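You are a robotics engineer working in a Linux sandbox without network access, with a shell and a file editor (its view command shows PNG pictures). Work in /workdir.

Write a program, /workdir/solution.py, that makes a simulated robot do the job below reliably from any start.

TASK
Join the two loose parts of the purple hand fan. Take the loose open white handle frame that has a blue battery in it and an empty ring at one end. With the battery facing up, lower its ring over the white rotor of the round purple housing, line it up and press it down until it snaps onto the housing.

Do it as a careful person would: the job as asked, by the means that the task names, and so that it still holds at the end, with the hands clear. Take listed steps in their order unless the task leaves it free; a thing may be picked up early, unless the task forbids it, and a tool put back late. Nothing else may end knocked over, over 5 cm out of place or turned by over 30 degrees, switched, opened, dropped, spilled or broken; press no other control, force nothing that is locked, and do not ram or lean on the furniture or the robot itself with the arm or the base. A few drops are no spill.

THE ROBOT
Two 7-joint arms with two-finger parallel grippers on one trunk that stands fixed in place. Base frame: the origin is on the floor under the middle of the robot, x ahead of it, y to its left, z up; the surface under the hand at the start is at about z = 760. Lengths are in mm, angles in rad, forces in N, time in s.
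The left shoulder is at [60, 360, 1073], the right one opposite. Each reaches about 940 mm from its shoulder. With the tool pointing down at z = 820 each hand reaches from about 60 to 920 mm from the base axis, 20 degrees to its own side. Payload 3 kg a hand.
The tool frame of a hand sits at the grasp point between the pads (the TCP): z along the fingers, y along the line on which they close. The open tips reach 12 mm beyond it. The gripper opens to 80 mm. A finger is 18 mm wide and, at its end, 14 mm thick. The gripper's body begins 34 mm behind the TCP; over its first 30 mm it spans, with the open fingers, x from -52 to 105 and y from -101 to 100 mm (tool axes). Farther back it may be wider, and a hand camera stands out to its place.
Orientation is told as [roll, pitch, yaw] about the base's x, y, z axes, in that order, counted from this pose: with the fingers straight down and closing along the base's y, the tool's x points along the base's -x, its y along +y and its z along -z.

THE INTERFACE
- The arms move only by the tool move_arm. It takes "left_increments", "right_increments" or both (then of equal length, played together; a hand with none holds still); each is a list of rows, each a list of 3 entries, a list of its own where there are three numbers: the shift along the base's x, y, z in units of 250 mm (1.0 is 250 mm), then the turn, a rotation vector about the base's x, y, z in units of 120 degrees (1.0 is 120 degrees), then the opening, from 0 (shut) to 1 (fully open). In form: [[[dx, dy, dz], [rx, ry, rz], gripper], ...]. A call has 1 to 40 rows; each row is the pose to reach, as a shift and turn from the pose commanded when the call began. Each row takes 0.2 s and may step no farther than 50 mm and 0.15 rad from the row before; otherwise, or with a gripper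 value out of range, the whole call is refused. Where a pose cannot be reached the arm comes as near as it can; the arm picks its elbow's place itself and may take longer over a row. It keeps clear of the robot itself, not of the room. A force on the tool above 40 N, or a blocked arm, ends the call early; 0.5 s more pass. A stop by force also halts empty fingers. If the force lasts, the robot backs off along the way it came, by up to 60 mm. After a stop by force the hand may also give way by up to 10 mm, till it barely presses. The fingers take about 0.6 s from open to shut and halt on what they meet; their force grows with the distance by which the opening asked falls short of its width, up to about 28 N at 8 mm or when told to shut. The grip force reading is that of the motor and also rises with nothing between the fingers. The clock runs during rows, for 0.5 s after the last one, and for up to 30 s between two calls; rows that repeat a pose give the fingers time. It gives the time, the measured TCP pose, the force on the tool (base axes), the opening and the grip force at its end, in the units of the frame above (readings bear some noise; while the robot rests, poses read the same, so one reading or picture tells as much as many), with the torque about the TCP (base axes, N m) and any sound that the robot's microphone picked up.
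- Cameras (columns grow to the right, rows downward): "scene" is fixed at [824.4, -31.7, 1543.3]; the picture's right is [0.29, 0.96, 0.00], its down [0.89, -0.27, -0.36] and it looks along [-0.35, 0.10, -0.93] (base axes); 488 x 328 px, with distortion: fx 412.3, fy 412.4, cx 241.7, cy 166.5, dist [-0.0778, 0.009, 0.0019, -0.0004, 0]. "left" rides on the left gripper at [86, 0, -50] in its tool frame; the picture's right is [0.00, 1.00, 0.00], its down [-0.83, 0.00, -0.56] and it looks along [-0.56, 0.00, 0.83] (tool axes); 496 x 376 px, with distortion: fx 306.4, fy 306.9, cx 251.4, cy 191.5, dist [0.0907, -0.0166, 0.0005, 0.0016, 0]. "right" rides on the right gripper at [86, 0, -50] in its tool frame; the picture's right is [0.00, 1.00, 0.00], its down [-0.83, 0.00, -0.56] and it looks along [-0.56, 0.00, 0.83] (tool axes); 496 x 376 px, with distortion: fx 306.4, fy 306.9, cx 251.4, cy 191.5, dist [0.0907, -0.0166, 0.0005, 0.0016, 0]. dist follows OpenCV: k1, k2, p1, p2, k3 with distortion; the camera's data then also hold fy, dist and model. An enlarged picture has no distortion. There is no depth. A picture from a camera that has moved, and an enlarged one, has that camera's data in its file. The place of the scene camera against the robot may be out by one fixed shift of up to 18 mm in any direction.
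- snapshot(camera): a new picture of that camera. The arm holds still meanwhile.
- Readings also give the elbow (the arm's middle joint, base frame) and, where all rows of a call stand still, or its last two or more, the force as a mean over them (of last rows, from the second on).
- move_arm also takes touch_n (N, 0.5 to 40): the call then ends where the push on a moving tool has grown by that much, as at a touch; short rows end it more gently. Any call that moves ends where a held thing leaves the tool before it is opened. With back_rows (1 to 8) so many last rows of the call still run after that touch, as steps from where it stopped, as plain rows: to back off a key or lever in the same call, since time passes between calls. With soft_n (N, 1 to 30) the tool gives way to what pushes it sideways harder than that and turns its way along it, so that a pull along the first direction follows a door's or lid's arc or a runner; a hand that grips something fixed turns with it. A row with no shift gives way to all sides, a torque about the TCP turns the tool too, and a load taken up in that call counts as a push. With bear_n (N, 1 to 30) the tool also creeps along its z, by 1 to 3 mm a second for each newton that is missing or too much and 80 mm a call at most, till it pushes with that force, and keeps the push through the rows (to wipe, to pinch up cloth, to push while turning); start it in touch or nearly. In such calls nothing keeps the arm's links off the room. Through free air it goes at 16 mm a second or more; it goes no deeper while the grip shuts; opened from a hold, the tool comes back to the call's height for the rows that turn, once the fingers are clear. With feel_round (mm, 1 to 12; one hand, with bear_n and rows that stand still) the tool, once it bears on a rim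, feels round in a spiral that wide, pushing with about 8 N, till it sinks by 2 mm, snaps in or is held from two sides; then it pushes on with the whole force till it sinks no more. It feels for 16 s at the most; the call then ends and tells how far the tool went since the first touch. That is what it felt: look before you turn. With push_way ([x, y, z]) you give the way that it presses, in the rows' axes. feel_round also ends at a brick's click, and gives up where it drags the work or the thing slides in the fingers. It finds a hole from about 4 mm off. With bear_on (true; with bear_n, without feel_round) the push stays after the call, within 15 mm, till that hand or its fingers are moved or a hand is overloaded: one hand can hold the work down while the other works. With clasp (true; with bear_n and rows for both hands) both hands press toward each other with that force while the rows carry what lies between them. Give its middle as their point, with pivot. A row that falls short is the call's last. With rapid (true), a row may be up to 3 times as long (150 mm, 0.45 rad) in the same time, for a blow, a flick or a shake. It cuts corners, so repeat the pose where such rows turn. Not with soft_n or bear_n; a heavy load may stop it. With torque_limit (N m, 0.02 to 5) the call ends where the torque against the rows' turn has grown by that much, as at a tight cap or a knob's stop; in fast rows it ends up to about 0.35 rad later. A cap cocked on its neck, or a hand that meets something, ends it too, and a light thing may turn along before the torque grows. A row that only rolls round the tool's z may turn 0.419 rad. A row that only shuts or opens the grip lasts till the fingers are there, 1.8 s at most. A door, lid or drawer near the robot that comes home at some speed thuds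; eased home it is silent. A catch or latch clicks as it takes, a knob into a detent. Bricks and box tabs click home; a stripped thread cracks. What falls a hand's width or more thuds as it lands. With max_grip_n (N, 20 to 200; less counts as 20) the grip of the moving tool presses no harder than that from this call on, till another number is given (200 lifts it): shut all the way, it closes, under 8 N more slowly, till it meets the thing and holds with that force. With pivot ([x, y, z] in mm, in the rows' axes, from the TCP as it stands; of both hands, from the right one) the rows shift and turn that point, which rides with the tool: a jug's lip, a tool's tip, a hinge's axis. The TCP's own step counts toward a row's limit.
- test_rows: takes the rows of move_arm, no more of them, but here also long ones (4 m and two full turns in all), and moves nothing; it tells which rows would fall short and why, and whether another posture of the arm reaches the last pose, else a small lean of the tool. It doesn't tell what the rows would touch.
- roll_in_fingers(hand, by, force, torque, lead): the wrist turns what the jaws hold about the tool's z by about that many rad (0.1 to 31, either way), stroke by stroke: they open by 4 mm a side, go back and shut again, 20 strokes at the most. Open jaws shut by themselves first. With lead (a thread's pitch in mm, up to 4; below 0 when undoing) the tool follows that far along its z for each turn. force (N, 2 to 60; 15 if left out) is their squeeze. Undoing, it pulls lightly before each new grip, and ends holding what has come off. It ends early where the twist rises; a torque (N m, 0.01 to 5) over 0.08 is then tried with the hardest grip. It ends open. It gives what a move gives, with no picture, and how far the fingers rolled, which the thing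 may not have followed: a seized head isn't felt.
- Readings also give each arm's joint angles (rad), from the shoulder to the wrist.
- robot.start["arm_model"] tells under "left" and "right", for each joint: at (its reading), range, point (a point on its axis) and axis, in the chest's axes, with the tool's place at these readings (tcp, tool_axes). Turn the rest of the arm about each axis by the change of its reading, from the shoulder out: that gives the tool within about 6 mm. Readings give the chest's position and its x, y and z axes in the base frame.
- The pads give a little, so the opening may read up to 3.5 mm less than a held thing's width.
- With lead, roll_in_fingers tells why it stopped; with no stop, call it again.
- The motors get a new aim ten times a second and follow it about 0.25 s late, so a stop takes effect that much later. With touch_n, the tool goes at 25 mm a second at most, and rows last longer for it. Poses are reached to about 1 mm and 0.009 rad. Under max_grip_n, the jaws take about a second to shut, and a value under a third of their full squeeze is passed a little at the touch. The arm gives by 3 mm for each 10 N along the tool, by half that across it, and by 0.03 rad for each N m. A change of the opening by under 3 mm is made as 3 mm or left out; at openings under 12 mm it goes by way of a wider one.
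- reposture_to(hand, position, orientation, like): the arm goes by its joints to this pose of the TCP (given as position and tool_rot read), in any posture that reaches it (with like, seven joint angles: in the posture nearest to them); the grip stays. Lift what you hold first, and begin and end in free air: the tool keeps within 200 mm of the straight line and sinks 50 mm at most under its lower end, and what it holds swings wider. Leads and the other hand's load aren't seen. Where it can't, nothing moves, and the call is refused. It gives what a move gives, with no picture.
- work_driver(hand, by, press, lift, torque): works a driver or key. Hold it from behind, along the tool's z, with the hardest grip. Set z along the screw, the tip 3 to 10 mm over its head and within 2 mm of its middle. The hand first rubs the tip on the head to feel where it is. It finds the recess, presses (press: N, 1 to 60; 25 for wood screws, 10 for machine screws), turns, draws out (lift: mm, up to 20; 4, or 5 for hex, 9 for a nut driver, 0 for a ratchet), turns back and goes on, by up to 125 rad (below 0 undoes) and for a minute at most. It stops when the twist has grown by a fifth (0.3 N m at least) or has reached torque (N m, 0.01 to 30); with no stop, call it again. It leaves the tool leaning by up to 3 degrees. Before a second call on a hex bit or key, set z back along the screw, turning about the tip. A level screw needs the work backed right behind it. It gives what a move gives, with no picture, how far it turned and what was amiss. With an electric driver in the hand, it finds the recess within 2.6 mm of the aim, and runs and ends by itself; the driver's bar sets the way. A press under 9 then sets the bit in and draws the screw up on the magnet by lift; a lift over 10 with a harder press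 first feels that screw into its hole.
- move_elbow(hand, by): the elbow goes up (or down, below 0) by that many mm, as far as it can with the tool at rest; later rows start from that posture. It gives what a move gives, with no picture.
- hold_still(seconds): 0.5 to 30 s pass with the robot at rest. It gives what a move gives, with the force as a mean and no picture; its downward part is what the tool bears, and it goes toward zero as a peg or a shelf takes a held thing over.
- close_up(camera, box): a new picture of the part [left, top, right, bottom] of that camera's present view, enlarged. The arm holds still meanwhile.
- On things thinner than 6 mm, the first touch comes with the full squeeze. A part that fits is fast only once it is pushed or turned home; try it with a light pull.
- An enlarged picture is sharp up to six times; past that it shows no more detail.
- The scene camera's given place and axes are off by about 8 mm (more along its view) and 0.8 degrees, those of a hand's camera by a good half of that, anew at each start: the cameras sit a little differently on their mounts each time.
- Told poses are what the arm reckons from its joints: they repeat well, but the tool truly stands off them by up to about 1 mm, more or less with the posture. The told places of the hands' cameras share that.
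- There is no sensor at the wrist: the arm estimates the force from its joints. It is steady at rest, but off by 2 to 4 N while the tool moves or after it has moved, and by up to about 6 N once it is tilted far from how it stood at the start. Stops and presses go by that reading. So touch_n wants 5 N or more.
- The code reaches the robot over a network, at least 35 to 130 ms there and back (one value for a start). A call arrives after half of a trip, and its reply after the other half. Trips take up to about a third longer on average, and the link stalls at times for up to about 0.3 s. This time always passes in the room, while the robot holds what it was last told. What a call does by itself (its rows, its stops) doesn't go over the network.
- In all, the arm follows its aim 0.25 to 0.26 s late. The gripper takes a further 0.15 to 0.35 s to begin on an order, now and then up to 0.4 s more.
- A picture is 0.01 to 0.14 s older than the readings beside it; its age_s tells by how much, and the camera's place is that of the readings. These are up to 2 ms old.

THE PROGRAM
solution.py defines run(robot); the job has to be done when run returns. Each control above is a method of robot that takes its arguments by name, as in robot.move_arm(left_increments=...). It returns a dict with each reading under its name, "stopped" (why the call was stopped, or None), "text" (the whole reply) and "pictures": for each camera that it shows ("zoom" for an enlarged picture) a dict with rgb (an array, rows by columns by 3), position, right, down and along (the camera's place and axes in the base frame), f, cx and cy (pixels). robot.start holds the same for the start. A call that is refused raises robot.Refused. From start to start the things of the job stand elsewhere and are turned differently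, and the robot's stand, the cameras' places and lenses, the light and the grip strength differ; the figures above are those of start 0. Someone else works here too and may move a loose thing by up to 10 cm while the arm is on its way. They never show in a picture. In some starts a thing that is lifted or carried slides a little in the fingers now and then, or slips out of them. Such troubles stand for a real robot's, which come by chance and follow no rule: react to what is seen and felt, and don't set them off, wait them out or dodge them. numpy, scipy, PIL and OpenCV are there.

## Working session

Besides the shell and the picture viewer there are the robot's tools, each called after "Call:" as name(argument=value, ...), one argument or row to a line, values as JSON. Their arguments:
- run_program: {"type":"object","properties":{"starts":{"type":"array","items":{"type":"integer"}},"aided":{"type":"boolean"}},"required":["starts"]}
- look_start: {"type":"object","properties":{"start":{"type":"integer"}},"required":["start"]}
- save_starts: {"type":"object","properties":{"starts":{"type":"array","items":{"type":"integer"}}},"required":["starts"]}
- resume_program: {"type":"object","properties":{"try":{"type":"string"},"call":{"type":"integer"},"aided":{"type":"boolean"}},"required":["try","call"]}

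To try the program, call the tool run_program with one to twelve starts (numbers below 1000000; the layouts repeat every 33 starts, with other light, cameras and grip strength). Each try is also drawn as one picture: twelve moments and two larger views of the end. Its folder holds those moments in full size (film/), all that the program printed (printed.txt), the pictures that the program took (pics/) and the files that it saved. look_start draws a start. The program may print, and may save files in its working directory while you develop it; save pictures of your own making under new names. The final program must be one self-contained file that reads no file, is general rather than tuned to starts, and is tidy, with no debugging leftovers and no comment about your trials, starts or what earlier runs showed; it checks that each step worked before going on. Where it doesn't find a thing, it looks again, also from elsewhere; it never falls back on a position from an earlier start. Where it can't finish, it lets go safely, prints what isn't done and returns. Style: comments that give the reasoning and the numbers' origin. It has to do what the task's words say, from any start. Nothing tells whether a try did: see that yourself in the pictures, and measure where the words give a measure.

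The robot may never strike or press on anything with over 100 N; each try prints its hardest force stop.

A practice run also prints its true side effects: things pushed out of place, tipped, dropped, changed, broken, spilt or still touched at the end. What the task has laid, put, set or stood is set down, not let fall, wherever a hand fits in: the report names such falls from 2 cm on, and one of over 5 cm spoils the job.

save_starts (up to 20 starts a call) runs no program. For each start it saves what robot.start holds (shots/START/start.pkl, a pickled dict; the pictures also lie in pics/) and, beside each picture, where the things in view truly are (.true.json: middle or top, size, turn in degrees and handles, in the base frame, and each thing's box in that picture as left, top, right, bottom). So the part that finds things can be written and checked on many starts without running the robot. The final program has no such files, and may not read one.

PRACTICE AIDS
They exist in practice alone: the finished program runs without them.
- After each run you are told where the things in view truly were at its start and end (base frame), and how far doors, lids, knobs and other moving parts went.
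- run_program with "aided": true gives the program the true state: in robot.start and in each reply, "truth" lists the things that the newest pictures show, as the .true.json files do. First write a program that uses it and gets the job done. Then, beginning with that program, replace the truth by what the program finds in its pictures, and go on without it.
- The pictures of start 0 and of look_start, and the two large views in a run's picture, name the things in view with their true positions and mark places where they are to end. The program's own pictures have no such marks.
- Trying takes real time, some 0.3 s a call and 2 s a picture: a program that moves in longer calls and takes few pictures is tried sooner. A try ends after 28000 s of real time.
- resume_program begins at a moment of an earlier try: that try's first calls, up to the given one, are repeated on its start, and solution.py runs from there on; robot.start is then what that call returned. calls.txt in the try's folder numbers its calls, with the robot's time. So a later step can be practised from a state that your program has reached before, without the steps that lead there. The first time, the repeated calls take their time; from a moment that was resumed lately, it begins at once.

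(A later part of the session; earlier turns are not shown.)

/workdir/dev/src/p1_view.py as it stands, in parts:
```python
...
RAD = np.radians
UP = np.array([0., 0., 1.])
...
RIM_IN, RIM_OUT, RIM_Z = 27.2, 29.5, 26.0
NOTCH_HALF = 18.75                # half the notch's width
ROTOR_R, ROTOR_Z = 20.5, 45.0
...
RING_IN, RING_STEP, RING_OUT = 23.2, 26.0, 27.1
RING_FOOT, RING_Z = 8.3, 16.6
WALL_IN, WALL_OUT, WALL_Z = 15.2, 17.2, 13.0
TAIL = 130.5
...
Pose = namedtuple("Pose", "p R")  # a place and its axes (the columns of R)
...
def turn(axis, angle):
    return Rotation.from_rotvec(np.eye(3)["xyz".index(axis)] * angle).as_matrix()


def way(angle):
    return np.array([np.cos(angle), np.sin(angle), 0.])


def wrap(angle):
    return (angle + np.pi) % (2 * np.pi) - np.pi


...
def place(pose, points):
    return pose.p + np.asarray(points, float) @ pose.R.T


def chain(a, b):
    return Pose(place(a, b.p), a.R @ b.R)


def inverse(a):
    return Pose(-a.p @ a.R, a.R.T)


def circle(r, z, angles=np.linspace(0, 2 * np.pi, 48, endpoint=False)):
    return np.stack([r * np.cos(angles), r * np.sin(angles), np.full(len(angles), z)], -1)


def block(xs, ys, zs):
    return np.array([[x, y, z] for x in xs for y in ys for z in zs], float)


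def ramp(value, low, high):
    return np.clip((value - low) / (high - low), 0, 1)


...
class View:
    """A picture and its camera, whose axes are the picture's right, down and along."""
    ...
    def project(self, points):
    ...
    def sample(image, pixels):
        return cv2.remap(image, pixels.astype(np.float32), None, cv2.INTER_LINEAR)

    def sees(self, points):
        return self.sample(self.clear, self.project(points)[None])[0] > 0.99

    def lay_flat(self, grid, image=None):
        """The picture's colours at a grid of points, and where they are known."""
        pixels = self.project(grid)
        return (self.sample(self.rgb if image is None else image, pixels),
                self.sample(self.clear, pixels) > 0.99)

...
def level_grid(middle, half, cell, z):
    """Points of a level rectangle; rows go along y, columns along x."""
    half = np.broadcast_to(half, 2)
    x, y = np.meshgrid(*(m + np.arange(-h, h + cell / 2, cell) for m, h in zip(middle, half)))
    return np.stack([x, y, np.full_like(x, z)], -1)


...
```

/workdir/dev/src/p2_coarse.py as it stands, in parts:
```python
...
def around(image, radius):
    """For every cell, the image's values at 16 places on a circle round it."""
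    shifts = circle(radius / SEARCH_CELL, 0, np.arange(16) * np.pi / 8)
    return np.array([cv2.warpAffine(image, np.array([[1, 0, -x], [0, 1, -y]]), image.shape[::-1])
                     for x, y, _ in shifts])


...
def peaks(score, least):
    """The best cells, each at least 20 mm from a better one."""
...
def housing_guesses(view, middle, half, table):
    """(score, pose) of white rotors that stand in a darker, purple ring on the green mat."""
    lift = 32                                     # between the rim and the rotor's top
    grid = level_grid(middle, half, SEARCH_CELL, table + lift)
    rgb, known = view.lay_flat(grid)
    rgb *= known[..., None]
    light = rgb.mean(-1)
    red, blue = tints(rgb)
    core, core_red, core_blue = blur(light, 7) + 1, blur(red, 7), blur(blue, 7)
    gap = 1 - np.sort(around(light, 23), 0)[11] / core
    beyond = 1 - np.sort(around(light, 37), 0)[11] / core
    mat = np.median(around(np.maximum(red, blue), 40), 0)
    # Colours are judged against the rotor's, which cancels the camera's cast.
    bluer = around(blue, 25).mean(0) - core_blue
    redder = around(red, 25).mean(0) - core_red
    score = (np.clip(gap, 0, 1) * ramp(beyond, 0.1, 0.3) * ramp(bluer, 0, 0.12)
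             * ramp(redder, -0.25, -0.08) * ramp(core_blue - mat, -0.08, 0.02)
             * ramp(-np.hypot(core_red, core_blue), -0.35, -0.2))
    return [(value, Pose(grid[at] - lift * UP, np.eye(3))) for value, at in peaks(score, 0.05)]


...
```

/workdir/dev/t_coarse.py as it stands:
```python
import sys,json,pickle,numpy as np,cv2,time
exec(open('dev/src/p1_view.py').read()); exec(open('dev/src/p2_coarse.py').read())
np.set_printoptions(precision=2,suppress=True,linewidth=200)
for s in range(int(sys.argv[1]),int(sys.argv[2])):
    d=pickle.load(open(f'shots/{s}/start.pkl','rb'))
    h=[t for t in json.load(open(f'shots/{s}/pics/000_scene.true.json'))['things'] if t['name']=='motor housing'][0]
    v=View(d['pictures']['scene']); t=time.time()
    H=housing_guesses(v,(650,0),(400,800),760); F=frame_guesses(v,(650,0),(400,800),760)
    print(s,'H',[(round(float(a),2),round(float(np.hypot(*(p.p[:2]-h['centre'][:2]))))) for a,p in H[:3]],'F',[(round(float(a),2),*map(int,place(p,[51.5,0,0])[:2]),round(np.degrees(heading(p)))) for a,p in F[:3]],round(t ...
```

```bash
cd /workdir; python - <<'E'
s=open('dev/src/p2_coarse.py').read()
s=s.replace('''    mat = np.median(around(np.maximum(red, blue), 40), 0)
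''','''    mat = np.sort(around(np.maximum(red - core_red, blue - core_blue), 44), 0)[5]
''')
s=s.replace('''             * ramp(redder, -0.25, -0.08) * ramp(core_blue - mat, -0.08, 0.02)
''','''             * ramp(redder, -0.25, -0.08) * ramp(-mat, -0.02, 0.05) * ramp(core, 70, 140)
''')
open('dev/src/p2_coarse.py','w').write(s)
E
python dev/t_coarse.py 0 66 | cut -d F -f1 | paste - - ; python dev/t_coarse.py 33 66 | cut -d F -f2 | paste - -
```

```text
0 H [(0.36, 14)] 	1 H [(0.23, 5)] 
2 H [(0.26, 19)] 	3 H [(0.27, 4), (0.12, 763)] 
4 H [(0.25, 2)] 	5 H [(0.18, 7)] 
6 H [(0.33, 6), (0.08, 837)] 	7 H [(0.13, 27)] 
8 H [(0.13, 32)] 	9 H [(0.19, 27)] 
10 H [(0.09, 16)] 	11 H [(0.19, 9), (0.05, 385)] 
12 H [(0.1, 32)] 	13 H [(0.2, 24)] 
14 H [(0.38, 17)] 	15 H [(0.32, 5)] 
16 H [(0.25, 22)] 	17 H [(0.23, 23)] 
18 H [(0.08, 29)] 	19 H [(0.18, 3)] 
20 H [(0.21, 24)] 	21 H [(0.21, 23)] 
22 H [(0.36, 17)] 	23 H [(0.21, 17), (0.07, 89)] 
24 H [(0.25, 28)] 	25 H [(0.48, 16)] 
26 H [(0.24, 1)] 	27 H [(0.36, 21)] 
28 H [(0.25, 12)] 	29 H [(0.19, 9)] 
30 H [(0.06, 11)] 	31 H [(0.24, 19)] 
32 H [(0.27, 16)] 	33 H [(0.25, 28)] 
34 H [(0.24, 5)] 	35 H [(0.33, 8)] 
36 H [(0.2, 7), (0.09, 76)] 	37 H [(0.08, 13)] 
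38 H [(0.15, 13)] 	39 H [(0.22, 26), (0.06, 48)] 
40 H [(0.38, 19)] 	41 H [(0.14, 21)] 
42 H [(0.16, 25)] 	43 H [(0.31, 13)] 
44 H [(0.23, 18)] 	45 H [(0.25, 10), (0.05, 268)] 
46 H [(0.4, 12)] 	47 H [(0.12, 16)] 
48 H [(0.2, 9)] 	49 H [(0.18, 14)] 
50 H [(0.2, 8)] 	51 H [(0.33, 8)] 
52 H [(0.2, 15)] 	53 H [(0.25, 13), (0.07, 632)] 
54 H [(0.18, 16)] 	55 H [(0.15, 7)] 
56 H [(0.26, 21), (0.05, 67)] 	57 H [(0.17, 8)] 
58 H [(0.28, 20)] 	59 H [(0.09, 14)] 
60 H [(0.3, 11)] 	61 H [(0.14, 5)] 
62 H [(0.29, 13)] 	63 H [(0.09, 19)] 
64 H [(0.23, 11)] 	65 H [(0.21, 15), (0.06, 414)] 
 [(0.49, 756, -50, 134)] 0.5	 [(0.48, 794, 11, 136)] 0.6
 [(0.44, 802, 5, 134)] 0.4	 [(0.49, 834, -20, 134)] 0.4
 [(0.46, 798, 1, 136)] 0.4	 [(0.46, 832, -34, 134)] 0.4
 [(0.48, 736, -38, 134)] 0.6	 [(0.49, 772, 9, 134)] 0.4
 [(0.49, 770, -2, 136), (0.13, 742, 9, 112)] 0.4	 [(0.49, 734, -8, 136)] 0.4
 [(0.4, 784, 25, 134)] 0.4	 [(0.46, 842, -18, 136)] 0.6
 [(0.49, 820, 47, 136)] 0.4	 [(0.45, 778, 13, 136)] 0.4
 [(0.49, 796, -6, 134)] 0.4	 [(0.44, 760, -18, 136)] 0.4
 [(0.48, 842, 33, 134)] 0.6	 [(0.49, 790, -54, 136)] 0.4
 [(0.48, 794, 17, 134)] 0.5	 [(0.47, 834, 55, 134)] 0.4
 [(0.19, 520, 559, 178)] 0.4	 [(0.49, 792, 25, 136)] 0.6
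 [(0.48, 760, -24, 134)] 0.4	 [(0.48, 750, -42, 134), (0.09, 726, -33, 108)] 0.4
 [(0.36, 828, -20, 136)] 0.4	 [(0.48, 746, -2, 136), (0.14, 718, 10, 110)] 0.4
 [(0.48, 780, 1, 134), (0.07, 754, 14, 108)] 0.6	 [(0.48, 830, 33, 136)] 0.4
 [(0.47, 826, -30, 136)] 0.4	 [(0.48, 744, -26, 134)] 0.4
 [(0.48, 872, 31, 134)] 0.4	 [(0.47, 796, 3, 136)] 0.6
 [(0.5, 514, 526, 180)] 0.4	
```

```bash
cd /workdir; python - <<'E'
s=open('dev/src/p2_coarse.py').read()
s=s.replace('''np.maximum(red - core_red, blue - core_blue), 44), 0)[5]''','''np.maximum(red - core_red + 0.15, blue - core_blue - 0.05), 44), 0)[5]''').replace("ramp(-mat, -0.02, 0.05)","ramp(-mat, -0.06, 0.02)").replace("peaks(score, 0.05)","peaks(score, 0.03)")
open('dev/src/p2_coarse.py','w').write(s)
E
python dev/t_coarse.py 0 66 | cut -d F -f1 | paste - - -
cat > dev/lib.py <<'E'
import json,glob,os,sys,numpy as np,cv2
for f in sorted(glob.glob('/workdir/dev/src/p[1-6]_*.py')): exec(open(f).read())
np.set_printoptions(precision=2,suppress=True,linewidth=200)
def load(path):
    c=json.load(open(path+'.json')); c['rgb']=cv2.imread(path+'.png')[...,::-1].copy()
    for k in ('position','right','down','along','dist'):
        if k in c: c[k]=np.array(c[k],float)
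    return c
E
cat runs/007_start9/pics/006_right.json; head -c 1500 runs/007_start9/printed.txt
```

```text
0 H [(0.11, 17)] 	1 H [(0.09, 585), (0.08, 579)] 	2 H [] 
3 H [(0.31, 763), (0.05, 506), (0.03, 294)] 	4 H [(0.05, 569)] 	5 H [(0.08, 458), (0.05, 440)] 
6 H [] 	7 H [(0.04, 709), (0.03, 750)] 	8 H [(0.03, 579), (0.03, 934), (0.03, 589)] 
9 H [] 	10 H [(0.05, 674)] 	11 H [(0.04, 650)] 
12 H [(0.07, 637), (0.06, 646)] 	13 H [(0.13, 599), (0.08, 984), (0.06, 1178)] 	14 H [(0.13, 21), (0.03, 257)] 
15 H [(0.05, 3), (0.05, 746)] 	16 H [] 	17 H [] 
18 H [] 	19 H [] 	20 H [(0.06, 481), (0.03, 557)] 
21 H [] 	22 H [(0.1, 728), (0.06, 864), (0.04, 541)] 	23 H [(0.05, 476)] 
24 H [] 	25 H [(0.07, 556), (0.05, 24), (0.05, 565)] 	26 H [(0.04, 215)] 
27 H [(0.05, 606)] 	28 H [(0.05, 450), (0.03, 464)] 	29 H [] 
30 H [(0.1, 411), (0.05, 297)] 	31 H [] 	32 H [(0.05, 12)] 
33 H [] 	34 H [(0.11, 627), (0.07, 584), (0.06, 692)] 	35 H [(0.07, 731), (0.05, 473)] 
36 H [] 	37 H [] 	38 H [] 
39 H [] 	40 H [(0.21, 20), (0.03, 682)] 	41 H [(0.03, 591), (0.03, 589)] 
42 H [(0.07, 677), (0.04, 893)] 	43 H [(0.05, 16), (0.03, 634)] 	44 H [] 
45 H [(0.08, 791), (0.03, 631)] 	46 H [] 	47 H [(0.11, 803)] 
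48 H [] 	49 H [] 	50 H [(0.09, 541), (0.06, 535), (0.03, 551)] 
51 H [] 	52 H [] 	53 H [] 
54 H [] 	55 H [] 	56 H [] 
57 H [] 	58 H [] 	59 H [] 
60 H [(0.04, 16)] 	61 H [(0.04, 553)] 	62 H [(0.03, 730)] 
63 H [] 	64 H [(0.04, 14)] 	65 H [(0.15, 414), (0.07, 507), (0.07, 466)] 
{"position": [814.5, -79.8, 824.3], "right": [-0.7044, -0.7098, 0.0032], "down": [-0.5861, 0.5841, 0.5616], "along": [-0.4005, 0.3937, -0.8275], "f": 306.4, "cx": 251.4, "cy": 191.5, "fy": 306.9, "dist": [0.0907, -0.0166, 0.0005, 0.0016, 0], "model": "radial", "age_s": 0.093}9.9 [753.3, -19.2, 773.5] [0.002, -0.002, 2.353] F [1.6, 0.2, 0.8] M [0.09, 0.15, -0.03] gap 54.0 0.0 None ["right joints allow a turn about the tool's z of"] []
12.1 [753.4, -19.2, 773.7] [0.002, 0.0, 2.36] F [0.2, 0.2, 0.0] M [-0.03, 0.02, -0.02] gap 33.2 25.9 None ["right joints allow a turn about the tool's z of"] []
13.7 [753.6, -19.1, 835.2] [0.002, 0.0, 2.36] F [0.2, 0.9, -0.8] M [-0.1, 0.08, 0.0] gap 33.2 25.8 None ["right joints allow a turn about the tool's z of"] []
15.7 [746.9, -170.5, 835.7] [0.002, 0.002, 1.658] F [-0.4, 1.3, 0.6] M [-0.04, -0.04, -0.07] gap 33.2 25.4 None ["right joints allow a turn about the tool's z of"] []
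       motor housing [752.0, -226.0, 773.0] -175.0 0 [760.0, 786.0]
       handle frame [747.0, -175.0, 833.0] -176.0 0 [822.0, 843.0]
17.4 [747.1, -170.8, 805.3] [0.0, 0.002, 1.66] F [-0.3, 1.0, 1.2] M [-0.05, -0.09, -0.19] gap 33.2 26.2 None ["right joints allow a turn about the tool's z of"] []
18.8 [747.2, -170.9, 793.8] [0.0, 0.002, 1.66] F [2.7, 1.4, 1.5] M [-0.15, 0.31, 0.14] gap 33.2 26.1 None ["right joints allow a turn about the tool's z of"] []
       motor housing [752.0, -226.0, 773.0] -175.0 0 [760.0, 786.0]
       handle frame [747.0, -175.0, 791.0] -176.0 0 [780.0, 802.0]
20.1 [747.3, -171.0, 793.9] [0.0, 0.002, 1.66] F [2.7, 1.3, 1.5] M [-0.13, 0.32, 0.15] gap 33.2 26.0 None ["right joints allow a turn about the tool's z of"] []
       motor housing [752.0, -226.0, 773.0] -175.0 0 [760.0, 786.0]
       handle frame [747.0,
```

```bash
cd /workdir; python - <<'E'
s=open('dev/src/p2_coarse.py').read()
a=s.index("    mat = np.sort"); b=s.index("    # Colours are judged")
s=s[:a]+s[b:]
s=s.replace('''    score = (np.clip(gap, 0, 1)''','''    green = np.minimum(core_red - around(red, 44) - 0.12, core_blue - around(blue, 44) + 0.05)
    mat = np.sort(green, 0)[10]
    score = (np.clip(gap, 0, 1)''').replace("ramp(-mat, -0.06, 0.02)","ramp(mat, -0.06, 0.02)")
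open('dev/src/p2_coarse.py','w').write(s)
E
python dev/t_coarse.py 0 66 | cut -d F -f1 | paste - - -
cat > dev/t_ring.py <<'E'
exec(open('dev/lib.py').read())
from scipy.optimize import least_squares
v=View(load('runs/007_start9/pics/006_right'))
# tool pose from camera
Rc=np.array([[0,1,0],[-.8277,0,-.5613],[-.5613,0,.8277]]).T
R=v.camera.R@Rc.T; tool=Pose(v.camera.p-R@[86,0,-50],R); print(tool.p)
L=cv2.GaussianBlur((v.rgb[...,0]+v.rgb[...,2])/2,(0,0),.7)
# hand-picked points on inner top edge
px=np.array([[228,52],[93,160],[367,160],[130,88],[328,88],[135,237],[325,236]],float)
def pose(x): return Pose(x[:3],turn('z',2.36)@Rotation.from_rotvec([x[3],x[4],0]).as_matrix())
t=np.linspace(0,2*np.pi,2000)
def res(x):
    q=v.project(place(pose(x),circle(23.2,16.6,t))); return np.r_[[np.linalg.norm(q-p,axis=1).min() for p in px],x[3:]*20]
x=least_squares(res,[793,-58,760,0,0],diff_step=1e-5,x_scale=[1,1,1,.02,.02]).x; print(x,res(x))
P=pose(x)
ims=[]
for z in (16.6,13):
    g=level_grid((12,0),(48,32),.1,z); im,ok=v.lay_flat(place(P,g)); im=im[...,::-1].astype('u1').copy()
    for r,c in ((23.2,(0,0,255)),(26,(0,255,255)),(27.1,(255,0,255))):
        for p in circle(r,0,RAD(np.arange(0,360,5))): cv2.circle(im,(int(round((p[0]+36)*10)),int(round((p[1]+32)*10))),1,c,-1)
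    for u in range(20,60,2):
        for y in (-17.2,-15.2,15.2,17.2): cv2.circle(im,(int((u+36)*10),int(round((y+32)*10))),1,(0,0,255),-1)
    ims.append(im)
cv2.imwrite('dev/m.png',np.vstack(ims))
E
python dev/t_ring.py
```

```text
0 H [(0.53, 14), (0.06, 95)] 	1 H [(0.47, 6), (0.06, 240)] 	2 H [(0.4, 16), (0.13, 35)] 
3 H [(0.42, 8), (0.09, 63), (0.05, 505)] 	4 H [(0.5, 2), (0.06, 89)] 	5 H [(0.45, 8), (0.08, 180), (0.05, 313)] 
6 H [(0.44, 5), (0.09, 87)] 	7 H [(0.3, 27)] 	8 H [(0.31, 32), (0.05, 579)] 
9 H [(0.41, 29), (0.07, 198)] 	10 H [(0.23, 14), (0.06, 202)] 	11 H [(0.36, 9), (0.14, 384), (0.07, 353)] 
12 H [(0.27, 32), (0.05, 108)] 	13 H [(0.45, 24), (0.08, 532), (0.05, 205)] 	14 H [(0.45, 18), (0.03, 289)] 
15 H [(0.53, 9), (0.06, 119)] 	16 H [(0.51, 22), (0.08, 200), (0.04, 171)] 	17 H [(0.48, 23)] 
18 H [(0.25, 29), (0.09, 139)] 	19 H [(0.39, 5), (0.07, 115), (0.04, 267)] 	20 H [(0.42, 24), (0.05, 360), (0.03, 34)] 
21 H [(0.42, 23), (0.1, 232), (0.08, 72)] 	22 H [(0.43, 17), (0.13, 294)] 	23 H [(0.46, 15), (0.12, 89), (0.04, 57)] 
24 H [(0.41, 28), (0.06, 225), (0.04, 186)] 	25 H [(0.5, 20), (0.04, 59), (0.03, 292)] 	26 H [(0.5, 1)] 
27 H [(0.45, 20)] 	28 H [(0.53, 14), (0.05, 174), (0.04, 35)] 	29 H [(0.31, 11), (0.09, 167)] 
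30 H [(0.13, 12), (0.04, 148)] 	31 H [(0.57, 19), (0.1, 281), (0.06, 47)] 	32 H [(0.59, 17), (0.04, 491)] 
33 H [(0.55, 28), (0.1, 76)] 	34 H [(0.37, 5), (0.08, 250), (0.05, 154)] 	35 H [(0.43, 8), (0.09, 381), (0.08, 50)] 
36 H [(0.51, 7), (0.19, 76), (0.06, 535)] 	37 H [(0.25, 13), (0.1, 83), (0.06, 36)] 	38 H [(0.32, 13), (0.06, 183)] 
39 H [(0.43, 26), (0.15, 48)] 	40 H [(0.5, 20), (0.06, 282)] 	41 H [(0.3, 23), (0.04, 241)] 
42 H [(0.39, 25), (0.06, 54)] 	43 H [(0.53, 14)] 	44 H [(0.4, 19), (0.13, 369), (0.05, 63)] 
45 H [(0.43, 8), (0.12, 268), (0.11, 54)] 	46 H [(0.47, 12), (0.06, 310)] 	47 H [(0.31, 14)] 
48 H [(0.44, 6), (0.06, 140)] 	49 H [(0.41, 16)] 	50 H [(0.44, 6), (0.07, 54)] 
51 H [(0.54, 8), (0.09, 135), (0.05, 48)] 	52 H [(0.37, 11), (0.07, 118)] 	53 H [(0.45, 18), (0.16, 634), (0.05, 366)] 
54 H [(0.37, 16)] 	55 H [(0.34, 7), (0.06, 180), (0.03, 298)] 	56 H [(0.55, 20), (0.08, 67), (0.04, 49)] 
57 H [(0.35, 9), (0.06, 253), (0.04, 208)] 	58 H [(0.48, 23), (0.05, 57), (0.04, 148)] 	59 H [(0.24, 14)] 
60 H [(0.4, 11), (0.04, 262)] 	61 H [(0.24, 5), (0.08, 190)] 	62 H [(0.45, 10), (0.09, 149)] 
63 H [(0.31, 19), (0.07, 173), (0.07, 58)] 	64 H [(0.37, 7), (0.1, 281), (0.05, 383)] 	65 H [(0.54, 15), (0.04, 363)] 
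[753.32 -19.32 774.32]
[796.55 -56.68 761.84  -0.05   0.11] [ 1.01  0.6   1.31  0.84  1.26  0.16  0.89 -0.93  2.24]
```

View /workdir/dev/m.png

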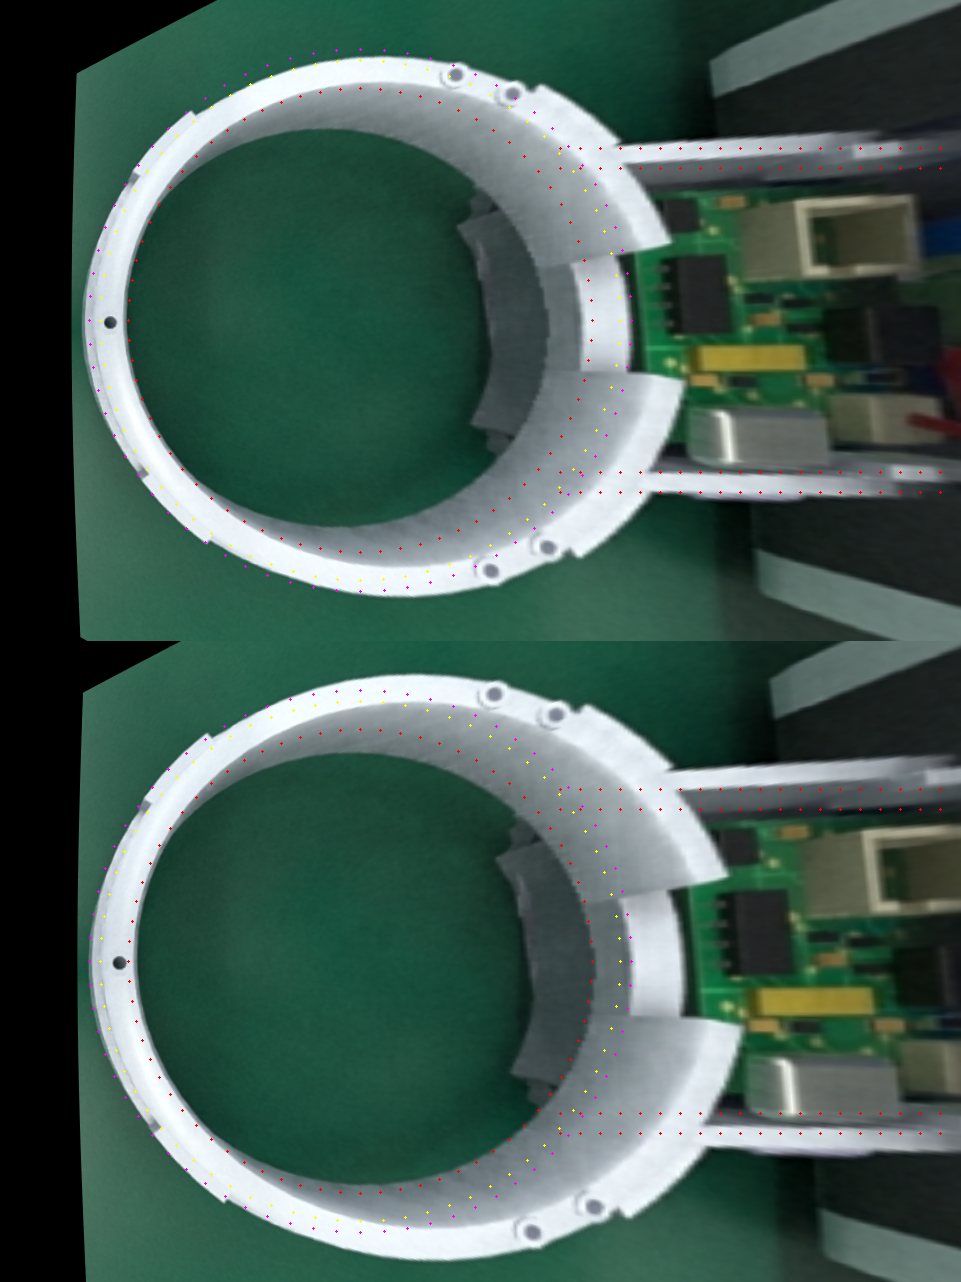

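```bash
cd /workdir/dev/src && cat > p3_fit.py <<'E'
# ------------------------------------------------------------------- fitting outlines closely
# Both parts have narrow, level top faces that are lighter than what lies beside them. An edge
# model has rows (point, outward), where outward leads from such a face across its edge.

def arc_edge(r, z, outward, *spans):
    """Arcs given in degrees from the part's x axis, on both of its sides."""
    angles = RAD(np.concatenate([np.arange(a, b, 3.) for a, b in spans]))
    angles = np.r_[angles, -angles]
    return np.stack([circle(r, z, angles), circle(outward, 0, angles)], 1)


def side_edge(xs, y, z, outward):
    """Lines along the part's x axis, on both of its sides."""
    return np.array([[[x, side * y, z], [0, side * outward, 0]] for x in xs for side in (1, -1)], float)


RIM_EDGES = np.concatenate([arc_edge(RIM_IN, RIM_Z, -1, (48, 180)), arc_edge(RIM_OUT, RIM_Z, 1, (44, 180))])
HOUSING_EDGES = np.concatenate([RIM_EDGES, side_edge(np.linspace(20.4, 22.0, 6), NOTCH_HALF, RIM_Z, -1)])
RING_EDGES = np.concatenate([arc_edge(RING_IN, RING_Z, -1, (22, 180)),
                             arc_edge(RING_STEP, RING_Z, 1, (82, 126), (158, 176)),
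                             arc_edge(RING_OUT, RING_Z, 1, (19, 32), (134, 148))])
FRAME_EDGES = np.concatenate([RING_EDGES, side_edge(np.arange(28, 126, 3), WALL_OUT, WALL_Z, 1),
                              side_edge(np.arange(28, 126, 3), WALL_IN, WALL_Z, -1)])

Fit = namedtuple("Fit", "pose share count")   # share of the count of visible points that fit


def nudge(pose, step, pivot):
    """The pose shifted by step[:3] and turned by step[3:] about pivot, all in its own axes."""
    R = Rotation.from_rotvec(step[3:]).as_matrix()
    return chain(pose, Pose(step[:3] + pivot - R @ pivot, R))


def lightness(view, sigma):
    """Red plus blue: high on white and on purple, low on the green mat."""
    return cv2.GaussianBlur(view.rgb[..., 0] + view.rgb[..., 2], (0, 0), sigma) + 20


def pixels_per_mm(view, point):
    return view.focal[0] / ((point - view.camera.p) @ view.camera.R[:, 2])


def edge_contrast(view, light, points, outward):
    """How much lighter it is just inside than just outside (0 where unseen); any shape."""
    inside, outside = (view.project(points + k * outward).reshape(len(points), -1, 2) for k in (-0.9, 0.9))
    a, b = view.sample(light, inside), view.sample(light, outside)
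    seen = np.minimum(view.sample(view.clear, inside), view.sample(view.clear, outside)) > 0.99
    return (np.clip((a - b) / (a + b + 1), -0.15, 0.15) * seen).reshape(points.shape[:-1])


def search_pose(view, edges, pose, spans):
    """The best of all shifts (up to spans[:3]) and turns (spans[3:]) about the top face."""
    edges = edges[::max(1, len(edges) // 90) | 1]
    pivot = edges[0, 0] * UP
    light = lightness(view, 0.4 * pixels_per_mm(view, place(pose, pivot)) + 0.3)
    strides = (1.0, 1.0, 2.0, RAD(3), RAD(3), RAD(1))
    ticks = [np.linspace(-s, s, 2 * int(np.ceil(s / d)) + 1) for s, d in zip(spans, strides)]
    shifts = block(*ticks[:3])
    best = (-np.inf, pose)
    for angles in block(*ticks[3:]):
        turned = nudge(pose, np.r_[0, 0, 0, angles], pivot)
        points = place(turned, edges[:, 0]) + (shifts @ pose.R.T)[:, None]
        score = edge_contrast(view, light, points, edges[:, 1] @ turned.R.T).sum(1)
        if score.max() > best[0]:
            best = (score.max(), Pose(turned.p + pose.R @ shifts[score.argmax()], turned.R))
    return best[1]


def find_edges(view, light, pose, edges, reach):
    """Per model point: its pixel, the edge's normal, how far off the real edge is, and if found."""
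    points, outward = place(pose, edges[:, 0]), edges[:, 1] @ pose.R.T
    pixels = view.project(points)
    tangent = view.project(points + 0.1 * np.cross(pose.R[:, 2], outward)) - pixels
    tangent /= np.linalg.norm(tangent, axis=1, keepdims=True) + 1e-9
    normal = tangent[:, ::-1] * [-1, 1]               # seen from above, this points outward
    offsets = np.linspace(-reach - 1, reach + 1, 8 * int(reach + 1) + 1)
    spacing = offsets[1] - offsets[0]
    line = pixels[:, None] + offsets[:, None] * normal[:, None]
    profile = sum(view.sample(light, line + k * tangent[:, None]) for k in (-1, 0, 1))
    drop = -ndimage.gaussian_filter1d(profile, 0.4 / spacing, 1, order=1) / spacing
    drop /= profile.max(1, keepdims=True) + 1
    is_peak = (drop[:, 1:-1] >= drop[:, :-2]) & (drop[:, 1:-1] > drop[:, 2:])
    k = np.argmax(is_peak * drop[:, 1:-1] * np.exp(-(offsets[1:-1] / reach) ** 2), 1) + 1
    rows = np.arange(len(k))
    before, at, after = drop[rows, k - 1], drop[rows, k], drop[rows, k + 1]
    offset = offsets[k] + spacing * np.clip((before - after) / (2 * (before - 2 * at + after) - 1e-9), -1, 1)
    return pixels, normal, offset, is_peak[rows, k - 1] & (at > 0.012)


def fit_pose(view, edges, pose, spread, expected=None):
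    """Robust least squares on the edges; spread is how far the pose may be from the expected."""
    pivot = edges[0, 0] * UP
    expected = expected or pose
    scale = pixels_per_mm(view, place(pose, pivot))
    light = lightness(view, max(0.6, 0.15 * scale))
    points, outward = place(pose, edges[:, 0]), edges[:, 1] @ pose.R.T
    edges = edges[view.sees(points - outward) & view.sees(points + 1.5 * outward)]
    if len(edges) < 30:
        return Fit(pose, 0., len(edges))
    off = chain(inverse(expected), pose)
    step = np.r_[place(off, pivot) - pivot, Rotation.from_matrix(off.R).as_rotvec()]
    stiffness = np.diag(1 / np.square(spread))
    for reach in (1.2, 1.0, 0.7, 0.5, 0.4, 0.4):
        reach = max(reach * scale, 1.0)
        pose = nudge(expected, step, pivot)
        pixels, normal, offset, found = find_edges(view, light, pose, edges, reach)
        slopes = np.array([np.sum((view.project(place(nudge(expected, step + 1e-4 * d, pivot), edges[:, 0]))
                                   - pixels) * normal, 1) / 1e-4 for d in np.eye(6)]).T
        change = np.zeros(6)
        for _ in range(4):
            miss = offset - slopes @ change
            # Neighbouring points err alike, so each counts as if it were 0.6 mm uncertain.
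            weight = found / (1 + (2.5 * miss / reach) ** 2) / (0.6 * scale) ** 2
            change = np.linalg.solve(slopes.T * weight @ slopes + stiffness,
                                     slopes.T * weight @ offset - stiffness @ step)
        step = step + change
    fitting = found & (np.abs(offset - slopes @ change) < max(0.25 * scale, 0.5))
    return Fit(nudge(expected, step, pivot), fitting.mean(), len(edges))


def past_rotor(view, housing, edges):
    """The edges that the rotor does not hide from this camera."""
    eye = place(inverse(housing), view.camera.p)
    points = edges[:, 0]
    free = np.ones(len(edges), bool)
    for z in np.linspace(RIM_Z, ROTOR_Z, 5):
        crossing = points + (eye - points) * ((z - points[:, 2]) / (eye[2] - points[:, 2]))[:, None]
        free &= np.hypot(crossing[:, 0], crossing[:, 1]) > ROTOR_R + 2
    return edges[free]


def find_notch(view, housing):
    """Turn the pose to where the rim is missing and the notch's sill shows instead."""
    light = lightness(view, 0.3 * pixels_per_mm(view, housing.p))
    angles = RAD(np.arange(360.))
    outward = circle(0.7, 0, angles) @ housing.R.T
    rim, sill = (edge_contrast(view, light, place(housing, circle(RIM_OUT, z, angles))[None], outward)[0]
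                 for z in (RIM_Z, RIM_Z / 2))
    width = 2 * int(np.degrees(np.arcsin(NOTCH_HALF / RIM_OUT))) + 1
    evidence = ndimage.uniform_filter1d(sill - rim, width, mode="wrap")
    k = evidence.argmax()
    return Pose(housing.p, housing.R @ turn("z", angles[k])), evidence[k] - np.median(evidence)
E
cd /workdir; cat >> dev/lib.py <<'E'
MOUNT_R=np.array([[0,1,0],[-.8277,0,-.5613],[-.5613,0,.8277]]).T
def tool_of(v):
    R=v.told.R@MOUNT_R.T; return Pose(v.told.p-R@[86,0,-50],R)
def draw(v,pose,edges,S=2,col=(0,0,255),im=None):
    if im is None:
        im=cv2.resize((v.rgb[...,::-1]*(0.4+0.6*v.clear[...,None])).astype('u1'),None,fx=S,fy=S,interpolation=cv2.INTER_CUBIC)
    for p in v.project(place(pose,edges[:,0])): cv2.circle(im,tuple(np.round((p+.5)*S-.5).astype(int).tolist()),1 if S>1 else 0,col,-1)
    return im
def mont(ims,cols,out='/workdir/dev/m.png'):
    ims=list(ims); ims+=[ims[0]*0]*(-len(ims)%cols); cv2.imwrite(out,np.vstack([np.hstack(ims[i:i+cols]) for i in range(0,len(ims),cols)]))
def show(P): return np.r_[P.p,np.degrees(Rotation.from_matrix(P.R).as_euler('xyz'))]
E
cat > dev/t_ring.py <<'E'
exec(open('dev/lib.py').read())
import time
ims=[]
for n in ('runs/007_start9/pics/006_right','runs/006_start0/pics/008_right'):
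    v=View(load(n)); T=tool_of(v)
    g=chain(T,Pose(np.array([56,0,13.5]),np.diag([-1.,1,-1]))); t=time.time()
    P=search_pose(v,RING_EDGES,g,(8,5,12,0,RAD(9),0)); print(show(chain(inverse(g),P)),time.time()-t)
    f=fit_pose(v,RING_EDGES,P,(5,5,5,RAD(1),RAD(6),RAD(.5)),g); P=f.pose; print(show(chain(inverse(g),P)),f.share,f.count,time.time()-t)
    for z in (16.6,):
        g=level_grid((12,0),(48,32),.1,z); im,ok=v.lay_flat(place(P,g)); im=im[...,::-1].astype('u1').copy()
        for p in RING_EDGES[:,0]: cv2.circle(im,(int(round((p[0]+36)*10)),int(round((p[1]+32)*10))),1,(0,0,255),-1)
        ims.append(im)
g=level_grid((12,0),(48,32),.1,13); im,ok=v.lay_flat(place(P,g)); im=im[...,::-1].astype('u1').copy()
for p in FRAME_EDGES[len(RING_EDGES):,0]: cv2.circle(im,(int(round((p[0]+36)*10)),int(round((p[1]+32)*10))),1,(0,0,255),-1)
ims.append(im)
v=View(load('runs/004_start0/pics/002_zoom')); g=Pose(np.array([682,-66,760.]),np.eye(3))
P=search_pose(v,RIM_EDGES,g,(8,8,8,0,0,0)); print(show(P)); P=fit_pose(v,RIM_EDGES,P,(5,5,5,.005,.005,1e-4)).pose; P,e=find_notch(v,P); print(show(P),e)
f=fit_pose(v,HOUSING_EDGES,P,(5,5,5,.005,.005,.1)); P=f.pose; print(show(P),f.share,f.count)
g=level_grid((12,0),(48,32),.1,26); im,ok=v.lay_flat(place(P,g)); im=im[...,::-1].astype('u1').copy()
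for p in HOUSING_EDGES[:,0]: cv2.circle(im,(int(round((p[0]+36)*10)),int(round((p[1]+32)*10))),1,(0,0,255),-1)
ims.append(im)
mont(ims,2)
E
python dev/t_ring.py
```

```text
[-0. -3.  2. -0.  0. -0.] 0.8517601490020752
[ 0.72 -3.26  2.62  0.06 -0.11  0.  ] 0.8988095238095238 168 0.8663337230682373
[-0.13 -2.   -3.98  0.   -3.    0.  ] 0.6322197914123535
[-0.48 -1.73 -2.88 -0.05  0.04  0.  ] 0.86875 160 0.6458835601806641
[680. -67. 758.   0.   0.   0.]
[680.48 -67.01 758.24   0.03  -0.01 -29.  ] 0.14397377
[680.49 -67.02 758.3    0.05  -0.01 -29.92] 0.9583333333333334 192
```

View /workdir/dev/m.png

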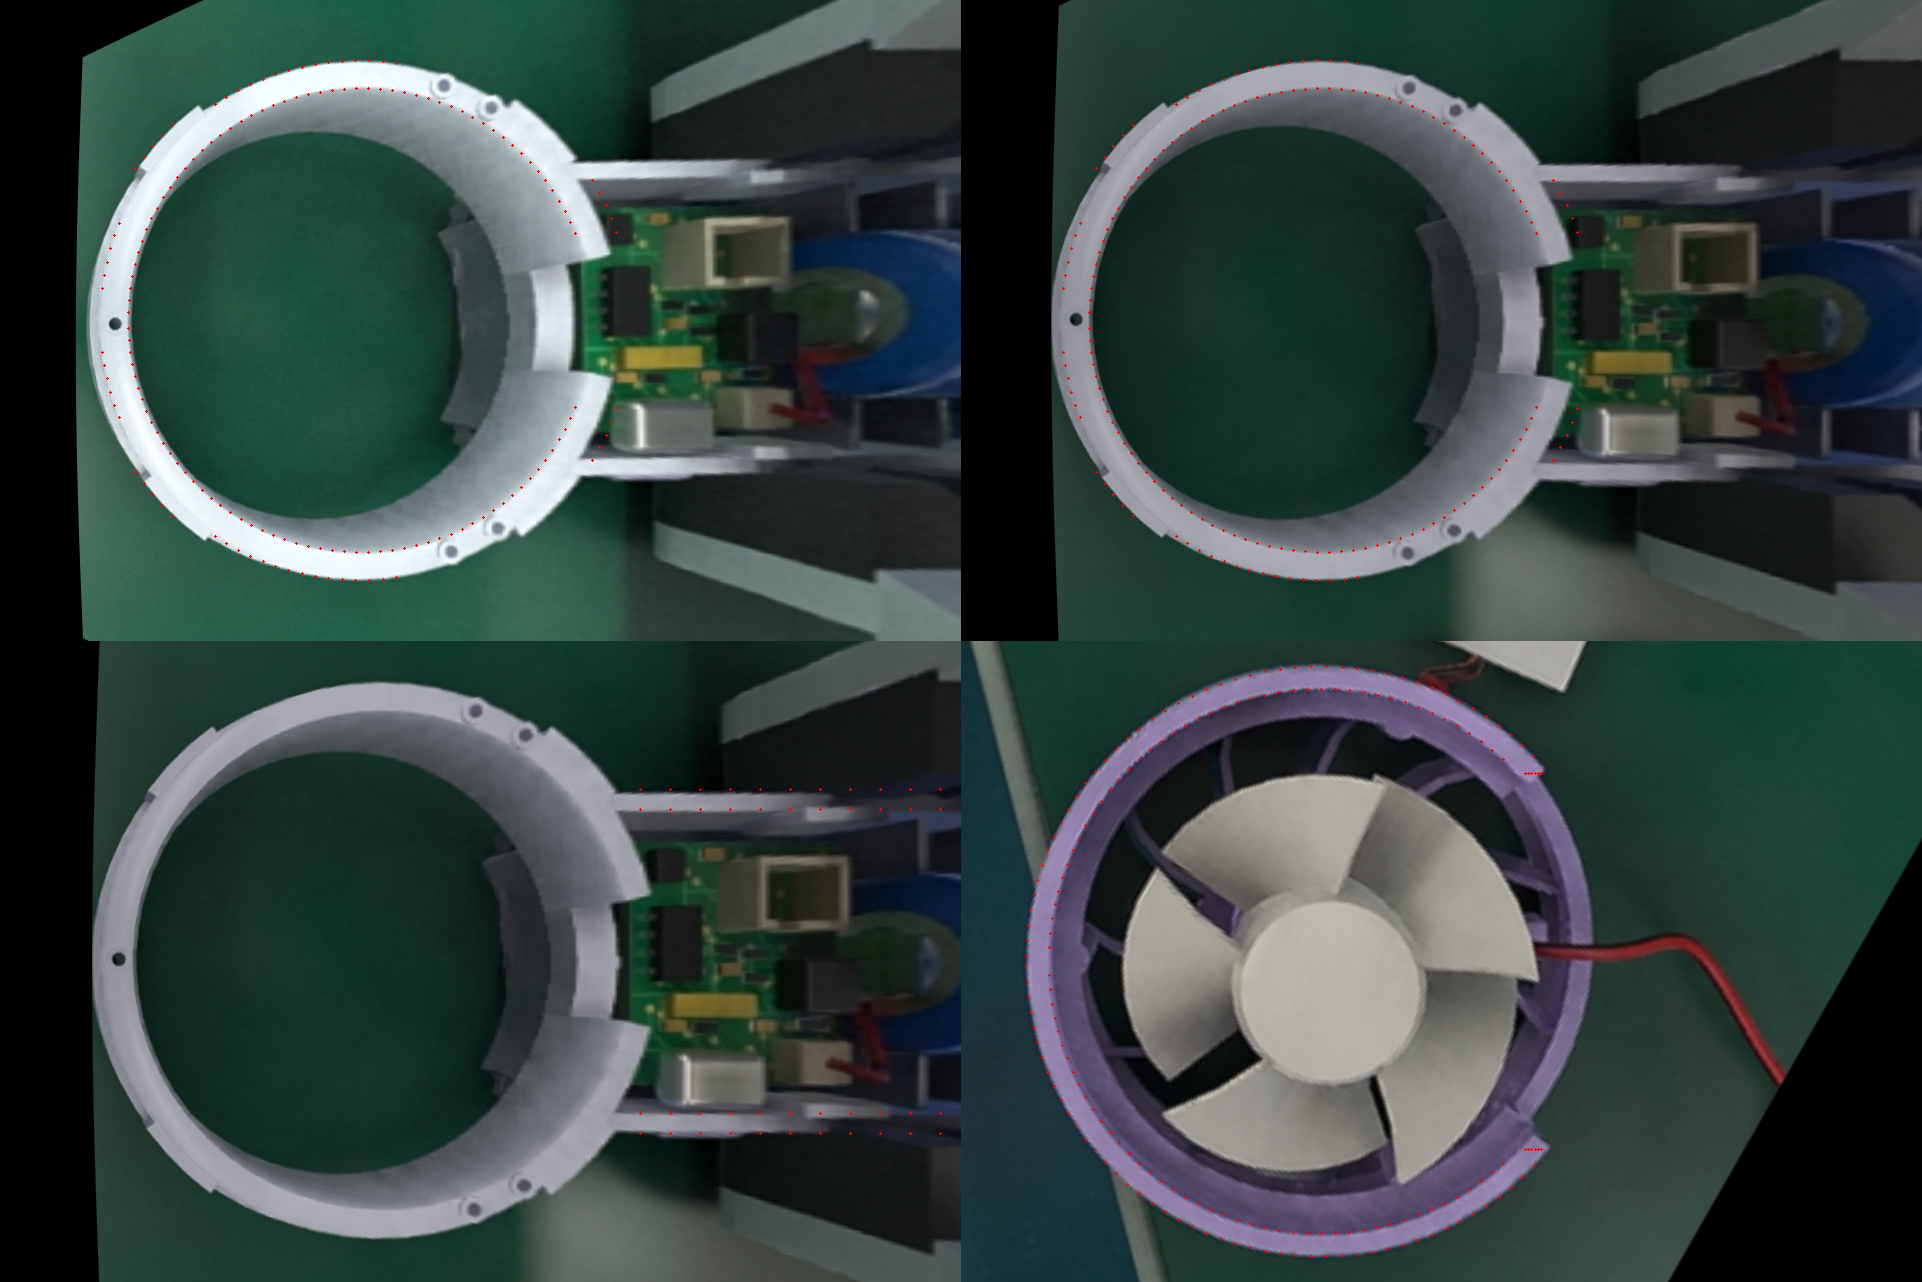

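```bash
cd /workdir; python - <<'E'
s=open('dev/src/p3_fit.py').read()
s=s.replace('''HOUSING_EDGES = np.concatenate([RIM_EDGES, side_edge(np.linspace(20.4, 22.0, 6), NOTCH_HALF, RIM_Z, -1)])''',
'''NOTCH_EDGES = np.array([[r * way(side * NOTCH_HALF) + RIM_Z * UP, way(side * (NOTCH_HALF - np.pi / 2))]
                        for r in np.linspace(RIM_IN + 0.6, RIM_OUT - 0.4, 6) for side in (1, -1)])
HOUSING_EDGES = np.concatenate([RIM_EDGES, NOTCH_EDGES])''')
s=s.replace("arc_edge(RING_STEP, RING_Z, 1, (82, 126), (158, 176))","arc_edge(RING_STEP, RING_Z, 1, (18, 34), (80, 122), (152, 176))").replace("(19, 32), (134, 148))","(44, 54), (129, 143))")
s=s.replace("width = 2 * int(np.degrees(np.arcsin(NOTCH_HALF / RIM_OUT))) + 1","width = 2 * round(np.degrees(NOTCH_HALF)) + 1")
s=s.replace("(48, 180))","(44, 180))")
open('dev/src/p3_fit.py','w').write(s)
s=open('dev/src/p1_view.py').read()
s=s.replace("NOTCH_HALF = 18.75                # half the notch's width","NOTCH_HALF = RAD(40)              # half the notch's width").replace("15.2, 17.2, 13.0","15.2, 16.7, 13.0")
open('dev/src/p1_view.py','w').write(s)
E
cat > dev/src/p4_arm.py <<'E'
# ---------------------------------------------------------------------------------- the arms

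TOOL_DOWN = np.diag([-1., 1., -1.])
CAMERA_AT = np.array([86., 0., -50.])          # in the tool's axes
CAMERA_SLANT = np.arctan2(0.5613, 0.8277)      # a pitch of this much makes it look straight down
FINGER_TIP = 12.0


class Stance(namedtuple("Stance", "p yaw pitch")):
    """A pose of the hand. Its camera looks along yaw; pitch leans the wrist that way."""

    @property
    def pose(self):
        return Pose(self.p, turn("z", self.yaw) @ turn("y", self.pitch) @ TOOL_DOWN)

    def raised(self, mm):
        return self._replace(p=self.p + mm * UP)


def stance_of(pose):
    R = pose.R @ TOOL_DOWN
    return Stance(pose.p, np.arctan2(-R[0, 1], R[1, 1]), np.arctan2(-R[2, 0], R[2, 2]))


def looking_at(point, distance, yaw, pitch):
    """The stance that has the point in the middle of the hand camera's picture."""
    R = Stance(point, yaw, pitch).pose.R
    along = R @ [-np.sin(CAMERA_SLANT), 0, np.cos(CAMERA_SLANT)]
    return Stance(point - distance * along - R @ CAMERA_AT, yaw, pitch)


def unit(vector):
    return vector / (np.linalg.norm(vector) + 1e-9)


class Arm:
    # From the arm model: shoulder to elbow, elbow to wrist, the forearm axis's angle to that
    # line, and the wrist's offsets across and along the tool.
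    UPPER, FORE, FORE_ANGLE, WRIST_ACROSS, WRIST_ALONG = 326.6, 392.8, 0.212, 88.0, 207.0

    def __init__(self, robot, side):
        self.robot, self.side, self.reading = robot, side, robot.start
        model = robot.start["arm_model"][side]
        chest = Pose(np.array(robot.start["chest position"]), np.array(robot.start["chest axes"]).T)
        self.shoulder = place(chest, model["point"][0])
        self.roll_range = model["range"][6]
        self.opening = min(self.read("finger_gap"), 80.)
        self.adopt_reading()

    def read(self, name):
        return self.reading[f"{self.side}_{name}"]

    @property
    def tool(self):
        R = Rotation.from_euler("xyz", self.read("tool_rot")).as_matrix() @ TOOL_DOWN
        return Pose(np.array(self.read("position"), float), R)

    def azimuth(self, point):
        return np.arctan2(*(point - self.shoulder)[1::-1])

    def adopt_reading(self):
        """After a stop the pose last commanded is where the hand stands."""
        self.aim = stance_of(self.tool)
        near = self.azimuth(self.aim.p) - self.read("joint angles")[6]
        self.aim = self.aim._replace(yaw=near + wrap(self.aim.yaw - near))
        self.commanded = self.tool

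    def posture(self, stance):
        """With the elbow on top: how far the arm stretches, and the three wrist angles."""
        R = stance.pose.R
        flange = stance.p - self.WRIST_ALONG * R[:, 2]
        across = way(self.azimuth(flange))
        for _ in range(5):
            reach = flange - self.WRIST_ACROSS * across - self.shoulder
            stretch = np.linalg.norm(reach)
            cosine = (self.FORE ** 2 + stretch ** 2 - self.UPPER ** 2) / (2 * self.FORE * stretch)
            slope = np.arcsin(reach[2] / stretch) - np.arccos(np.clip(cosine, -1, 1)) - self.FORE_ANGLE
            forearm = np.cos(slope) * unit(reach * [1, 1, 0]) + np.sin(slope) * UP
            across = unit(forearm - forearm @ R[:, 2] * R[:, 2])
        twist = np.arccos(np.clip(unit(np.cross(forearm, R[:, 2])) @ unit(np.cross(UP, forearm)), -1, 1))
        roll = np.arctan2(across @ R[:, 1], -across @ R[:, 0])
        middle = np.mean(self.roll_range)
        return stretch, twist, np.arccos(forearm @ R[:, 2]), middle + wrap(roll - middle)

    def unwound(self, stance):
        """The same stance, its yaw counted so that turning to it never passes the wrist's stop."""
        near = self.azimuth(stance.p) - self.posture(stance)[3]
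        return stance._replace(yaw=near + wrap(stance.yaw - near))

    def rows_to(self, stances, stride):
        poses, a = [], self.aim
        for b in stances:
            angle = np.hypot(b.yaw - a.yaw, b.pitch - a.pitch)
            n = max(1, int(np.ceil(max(np.linalg.norm(b.p - a.p) / stride, angle / 0.13))))
            poses += [Stance(*(x + (y - x) * k / n for x, y in zip(a, b))) for k in range(1, n + 1)]
            a = b
        return poses

    def play(self, stances, opening, **options):
        rows = [[list((s.p - self.commanded.p) / 250),
                 list(Rotation.from_matrix(s.pose.R @ self.commanded.R.T).as_rotvec() / RAD(120)),
                 opening / 80] for s in stances]
        self.reading = self.robot.move_arm(**{self.side + "_increments": rows}, **options)
        self.opening, self.aim, self.commanded = opening, stances[-1], stances[-1].pose
        fell_short = "out of reach" in self.reading["text"]
        if self.reading["stopped"] or fell_short:
            self.adopt_reading()
        return self.reading["stopped"] or ("out of reach" if fell_short else None)

    def move(self, *stances, opening=None, stride=45., **options):
        """Go through the stances; returns why the arm stopped early, or None."""
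        path = self.rows_to(stances, stride)
        path.append(path[-1])                     # the arm follows late, so the last row is repeated
        for k in range(0, len(path), 20):         # 20 rows stay within half a turn
            stop = self.play(path[k:k + 20], self.opening if opening is None else opening, **options)
            if stop:
                return stop
        return None
E
cat > dev/build.sh <<'E'
#!/bin/bash
# usage: build.sh [extra files]  -> solution.py
cd /workdir; python - "$@" <<'P'
import glob,sys
parts=sorted(glob.glob('dev/src/p[0-9]_*.py'))+sys.argv[1:]
open('solution.py','w').write('\n\n'.join(open(f).read().rstrip('\n')+'\n' for f in parts))
P
python -m py_compile solution.py && wc -l solution.py
E
chmod +x dev/build.sh
cat > dev/x_kin.py <<'E'
def run(robot):
    np.set_printoptions(precision=2,suppress=True,linewidth=200)
    L=Arm(robot,'left'); a=Arm(robot,'right')
    print(L.roll_range,a.roll_range)
    L.move(L.unwound(Stance(np.array([450,400,1050.]),0,0)))
    def go(s,unw=True):
        if unw: s=a.unwound(s)
        st=a.move(s); j=np.array(a.read('joint angles'))
        print(s.p,round(s.yaw,2),round(s.pitch,2),'model',np.array(a.posture(s)),'j',j,'err',round(np.linalg.norm(a.tool.p-s.p),1),round(Rotation.from_matrix(a.tool.R@s.pose.R.T).magnitude(),3),st,a.reading['time'])
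    for P in ([600,-200,900.],[830,-280,900.]):
        P=np.array(P); az=a.azimuth(P)
        for y in (0,-1.5,-2.0,-2.2,-2.4,-2.6): go(Stance(P,az+y,0),False)
        for y in (0,2,3.5,3.7,3.9,4.1): go(Stance(P,az+y,0),False)
        for y in (3.14,2.3,1.57,.8,0,-1.57): go(looking_at(P-[0,0,140],400,az+y,CAMERA_SLANT))
        go(Stance(P+[0,0,50],az,0))
E
dev/build.sh dev/x_kin.py
```

```text
495 solution.py
```

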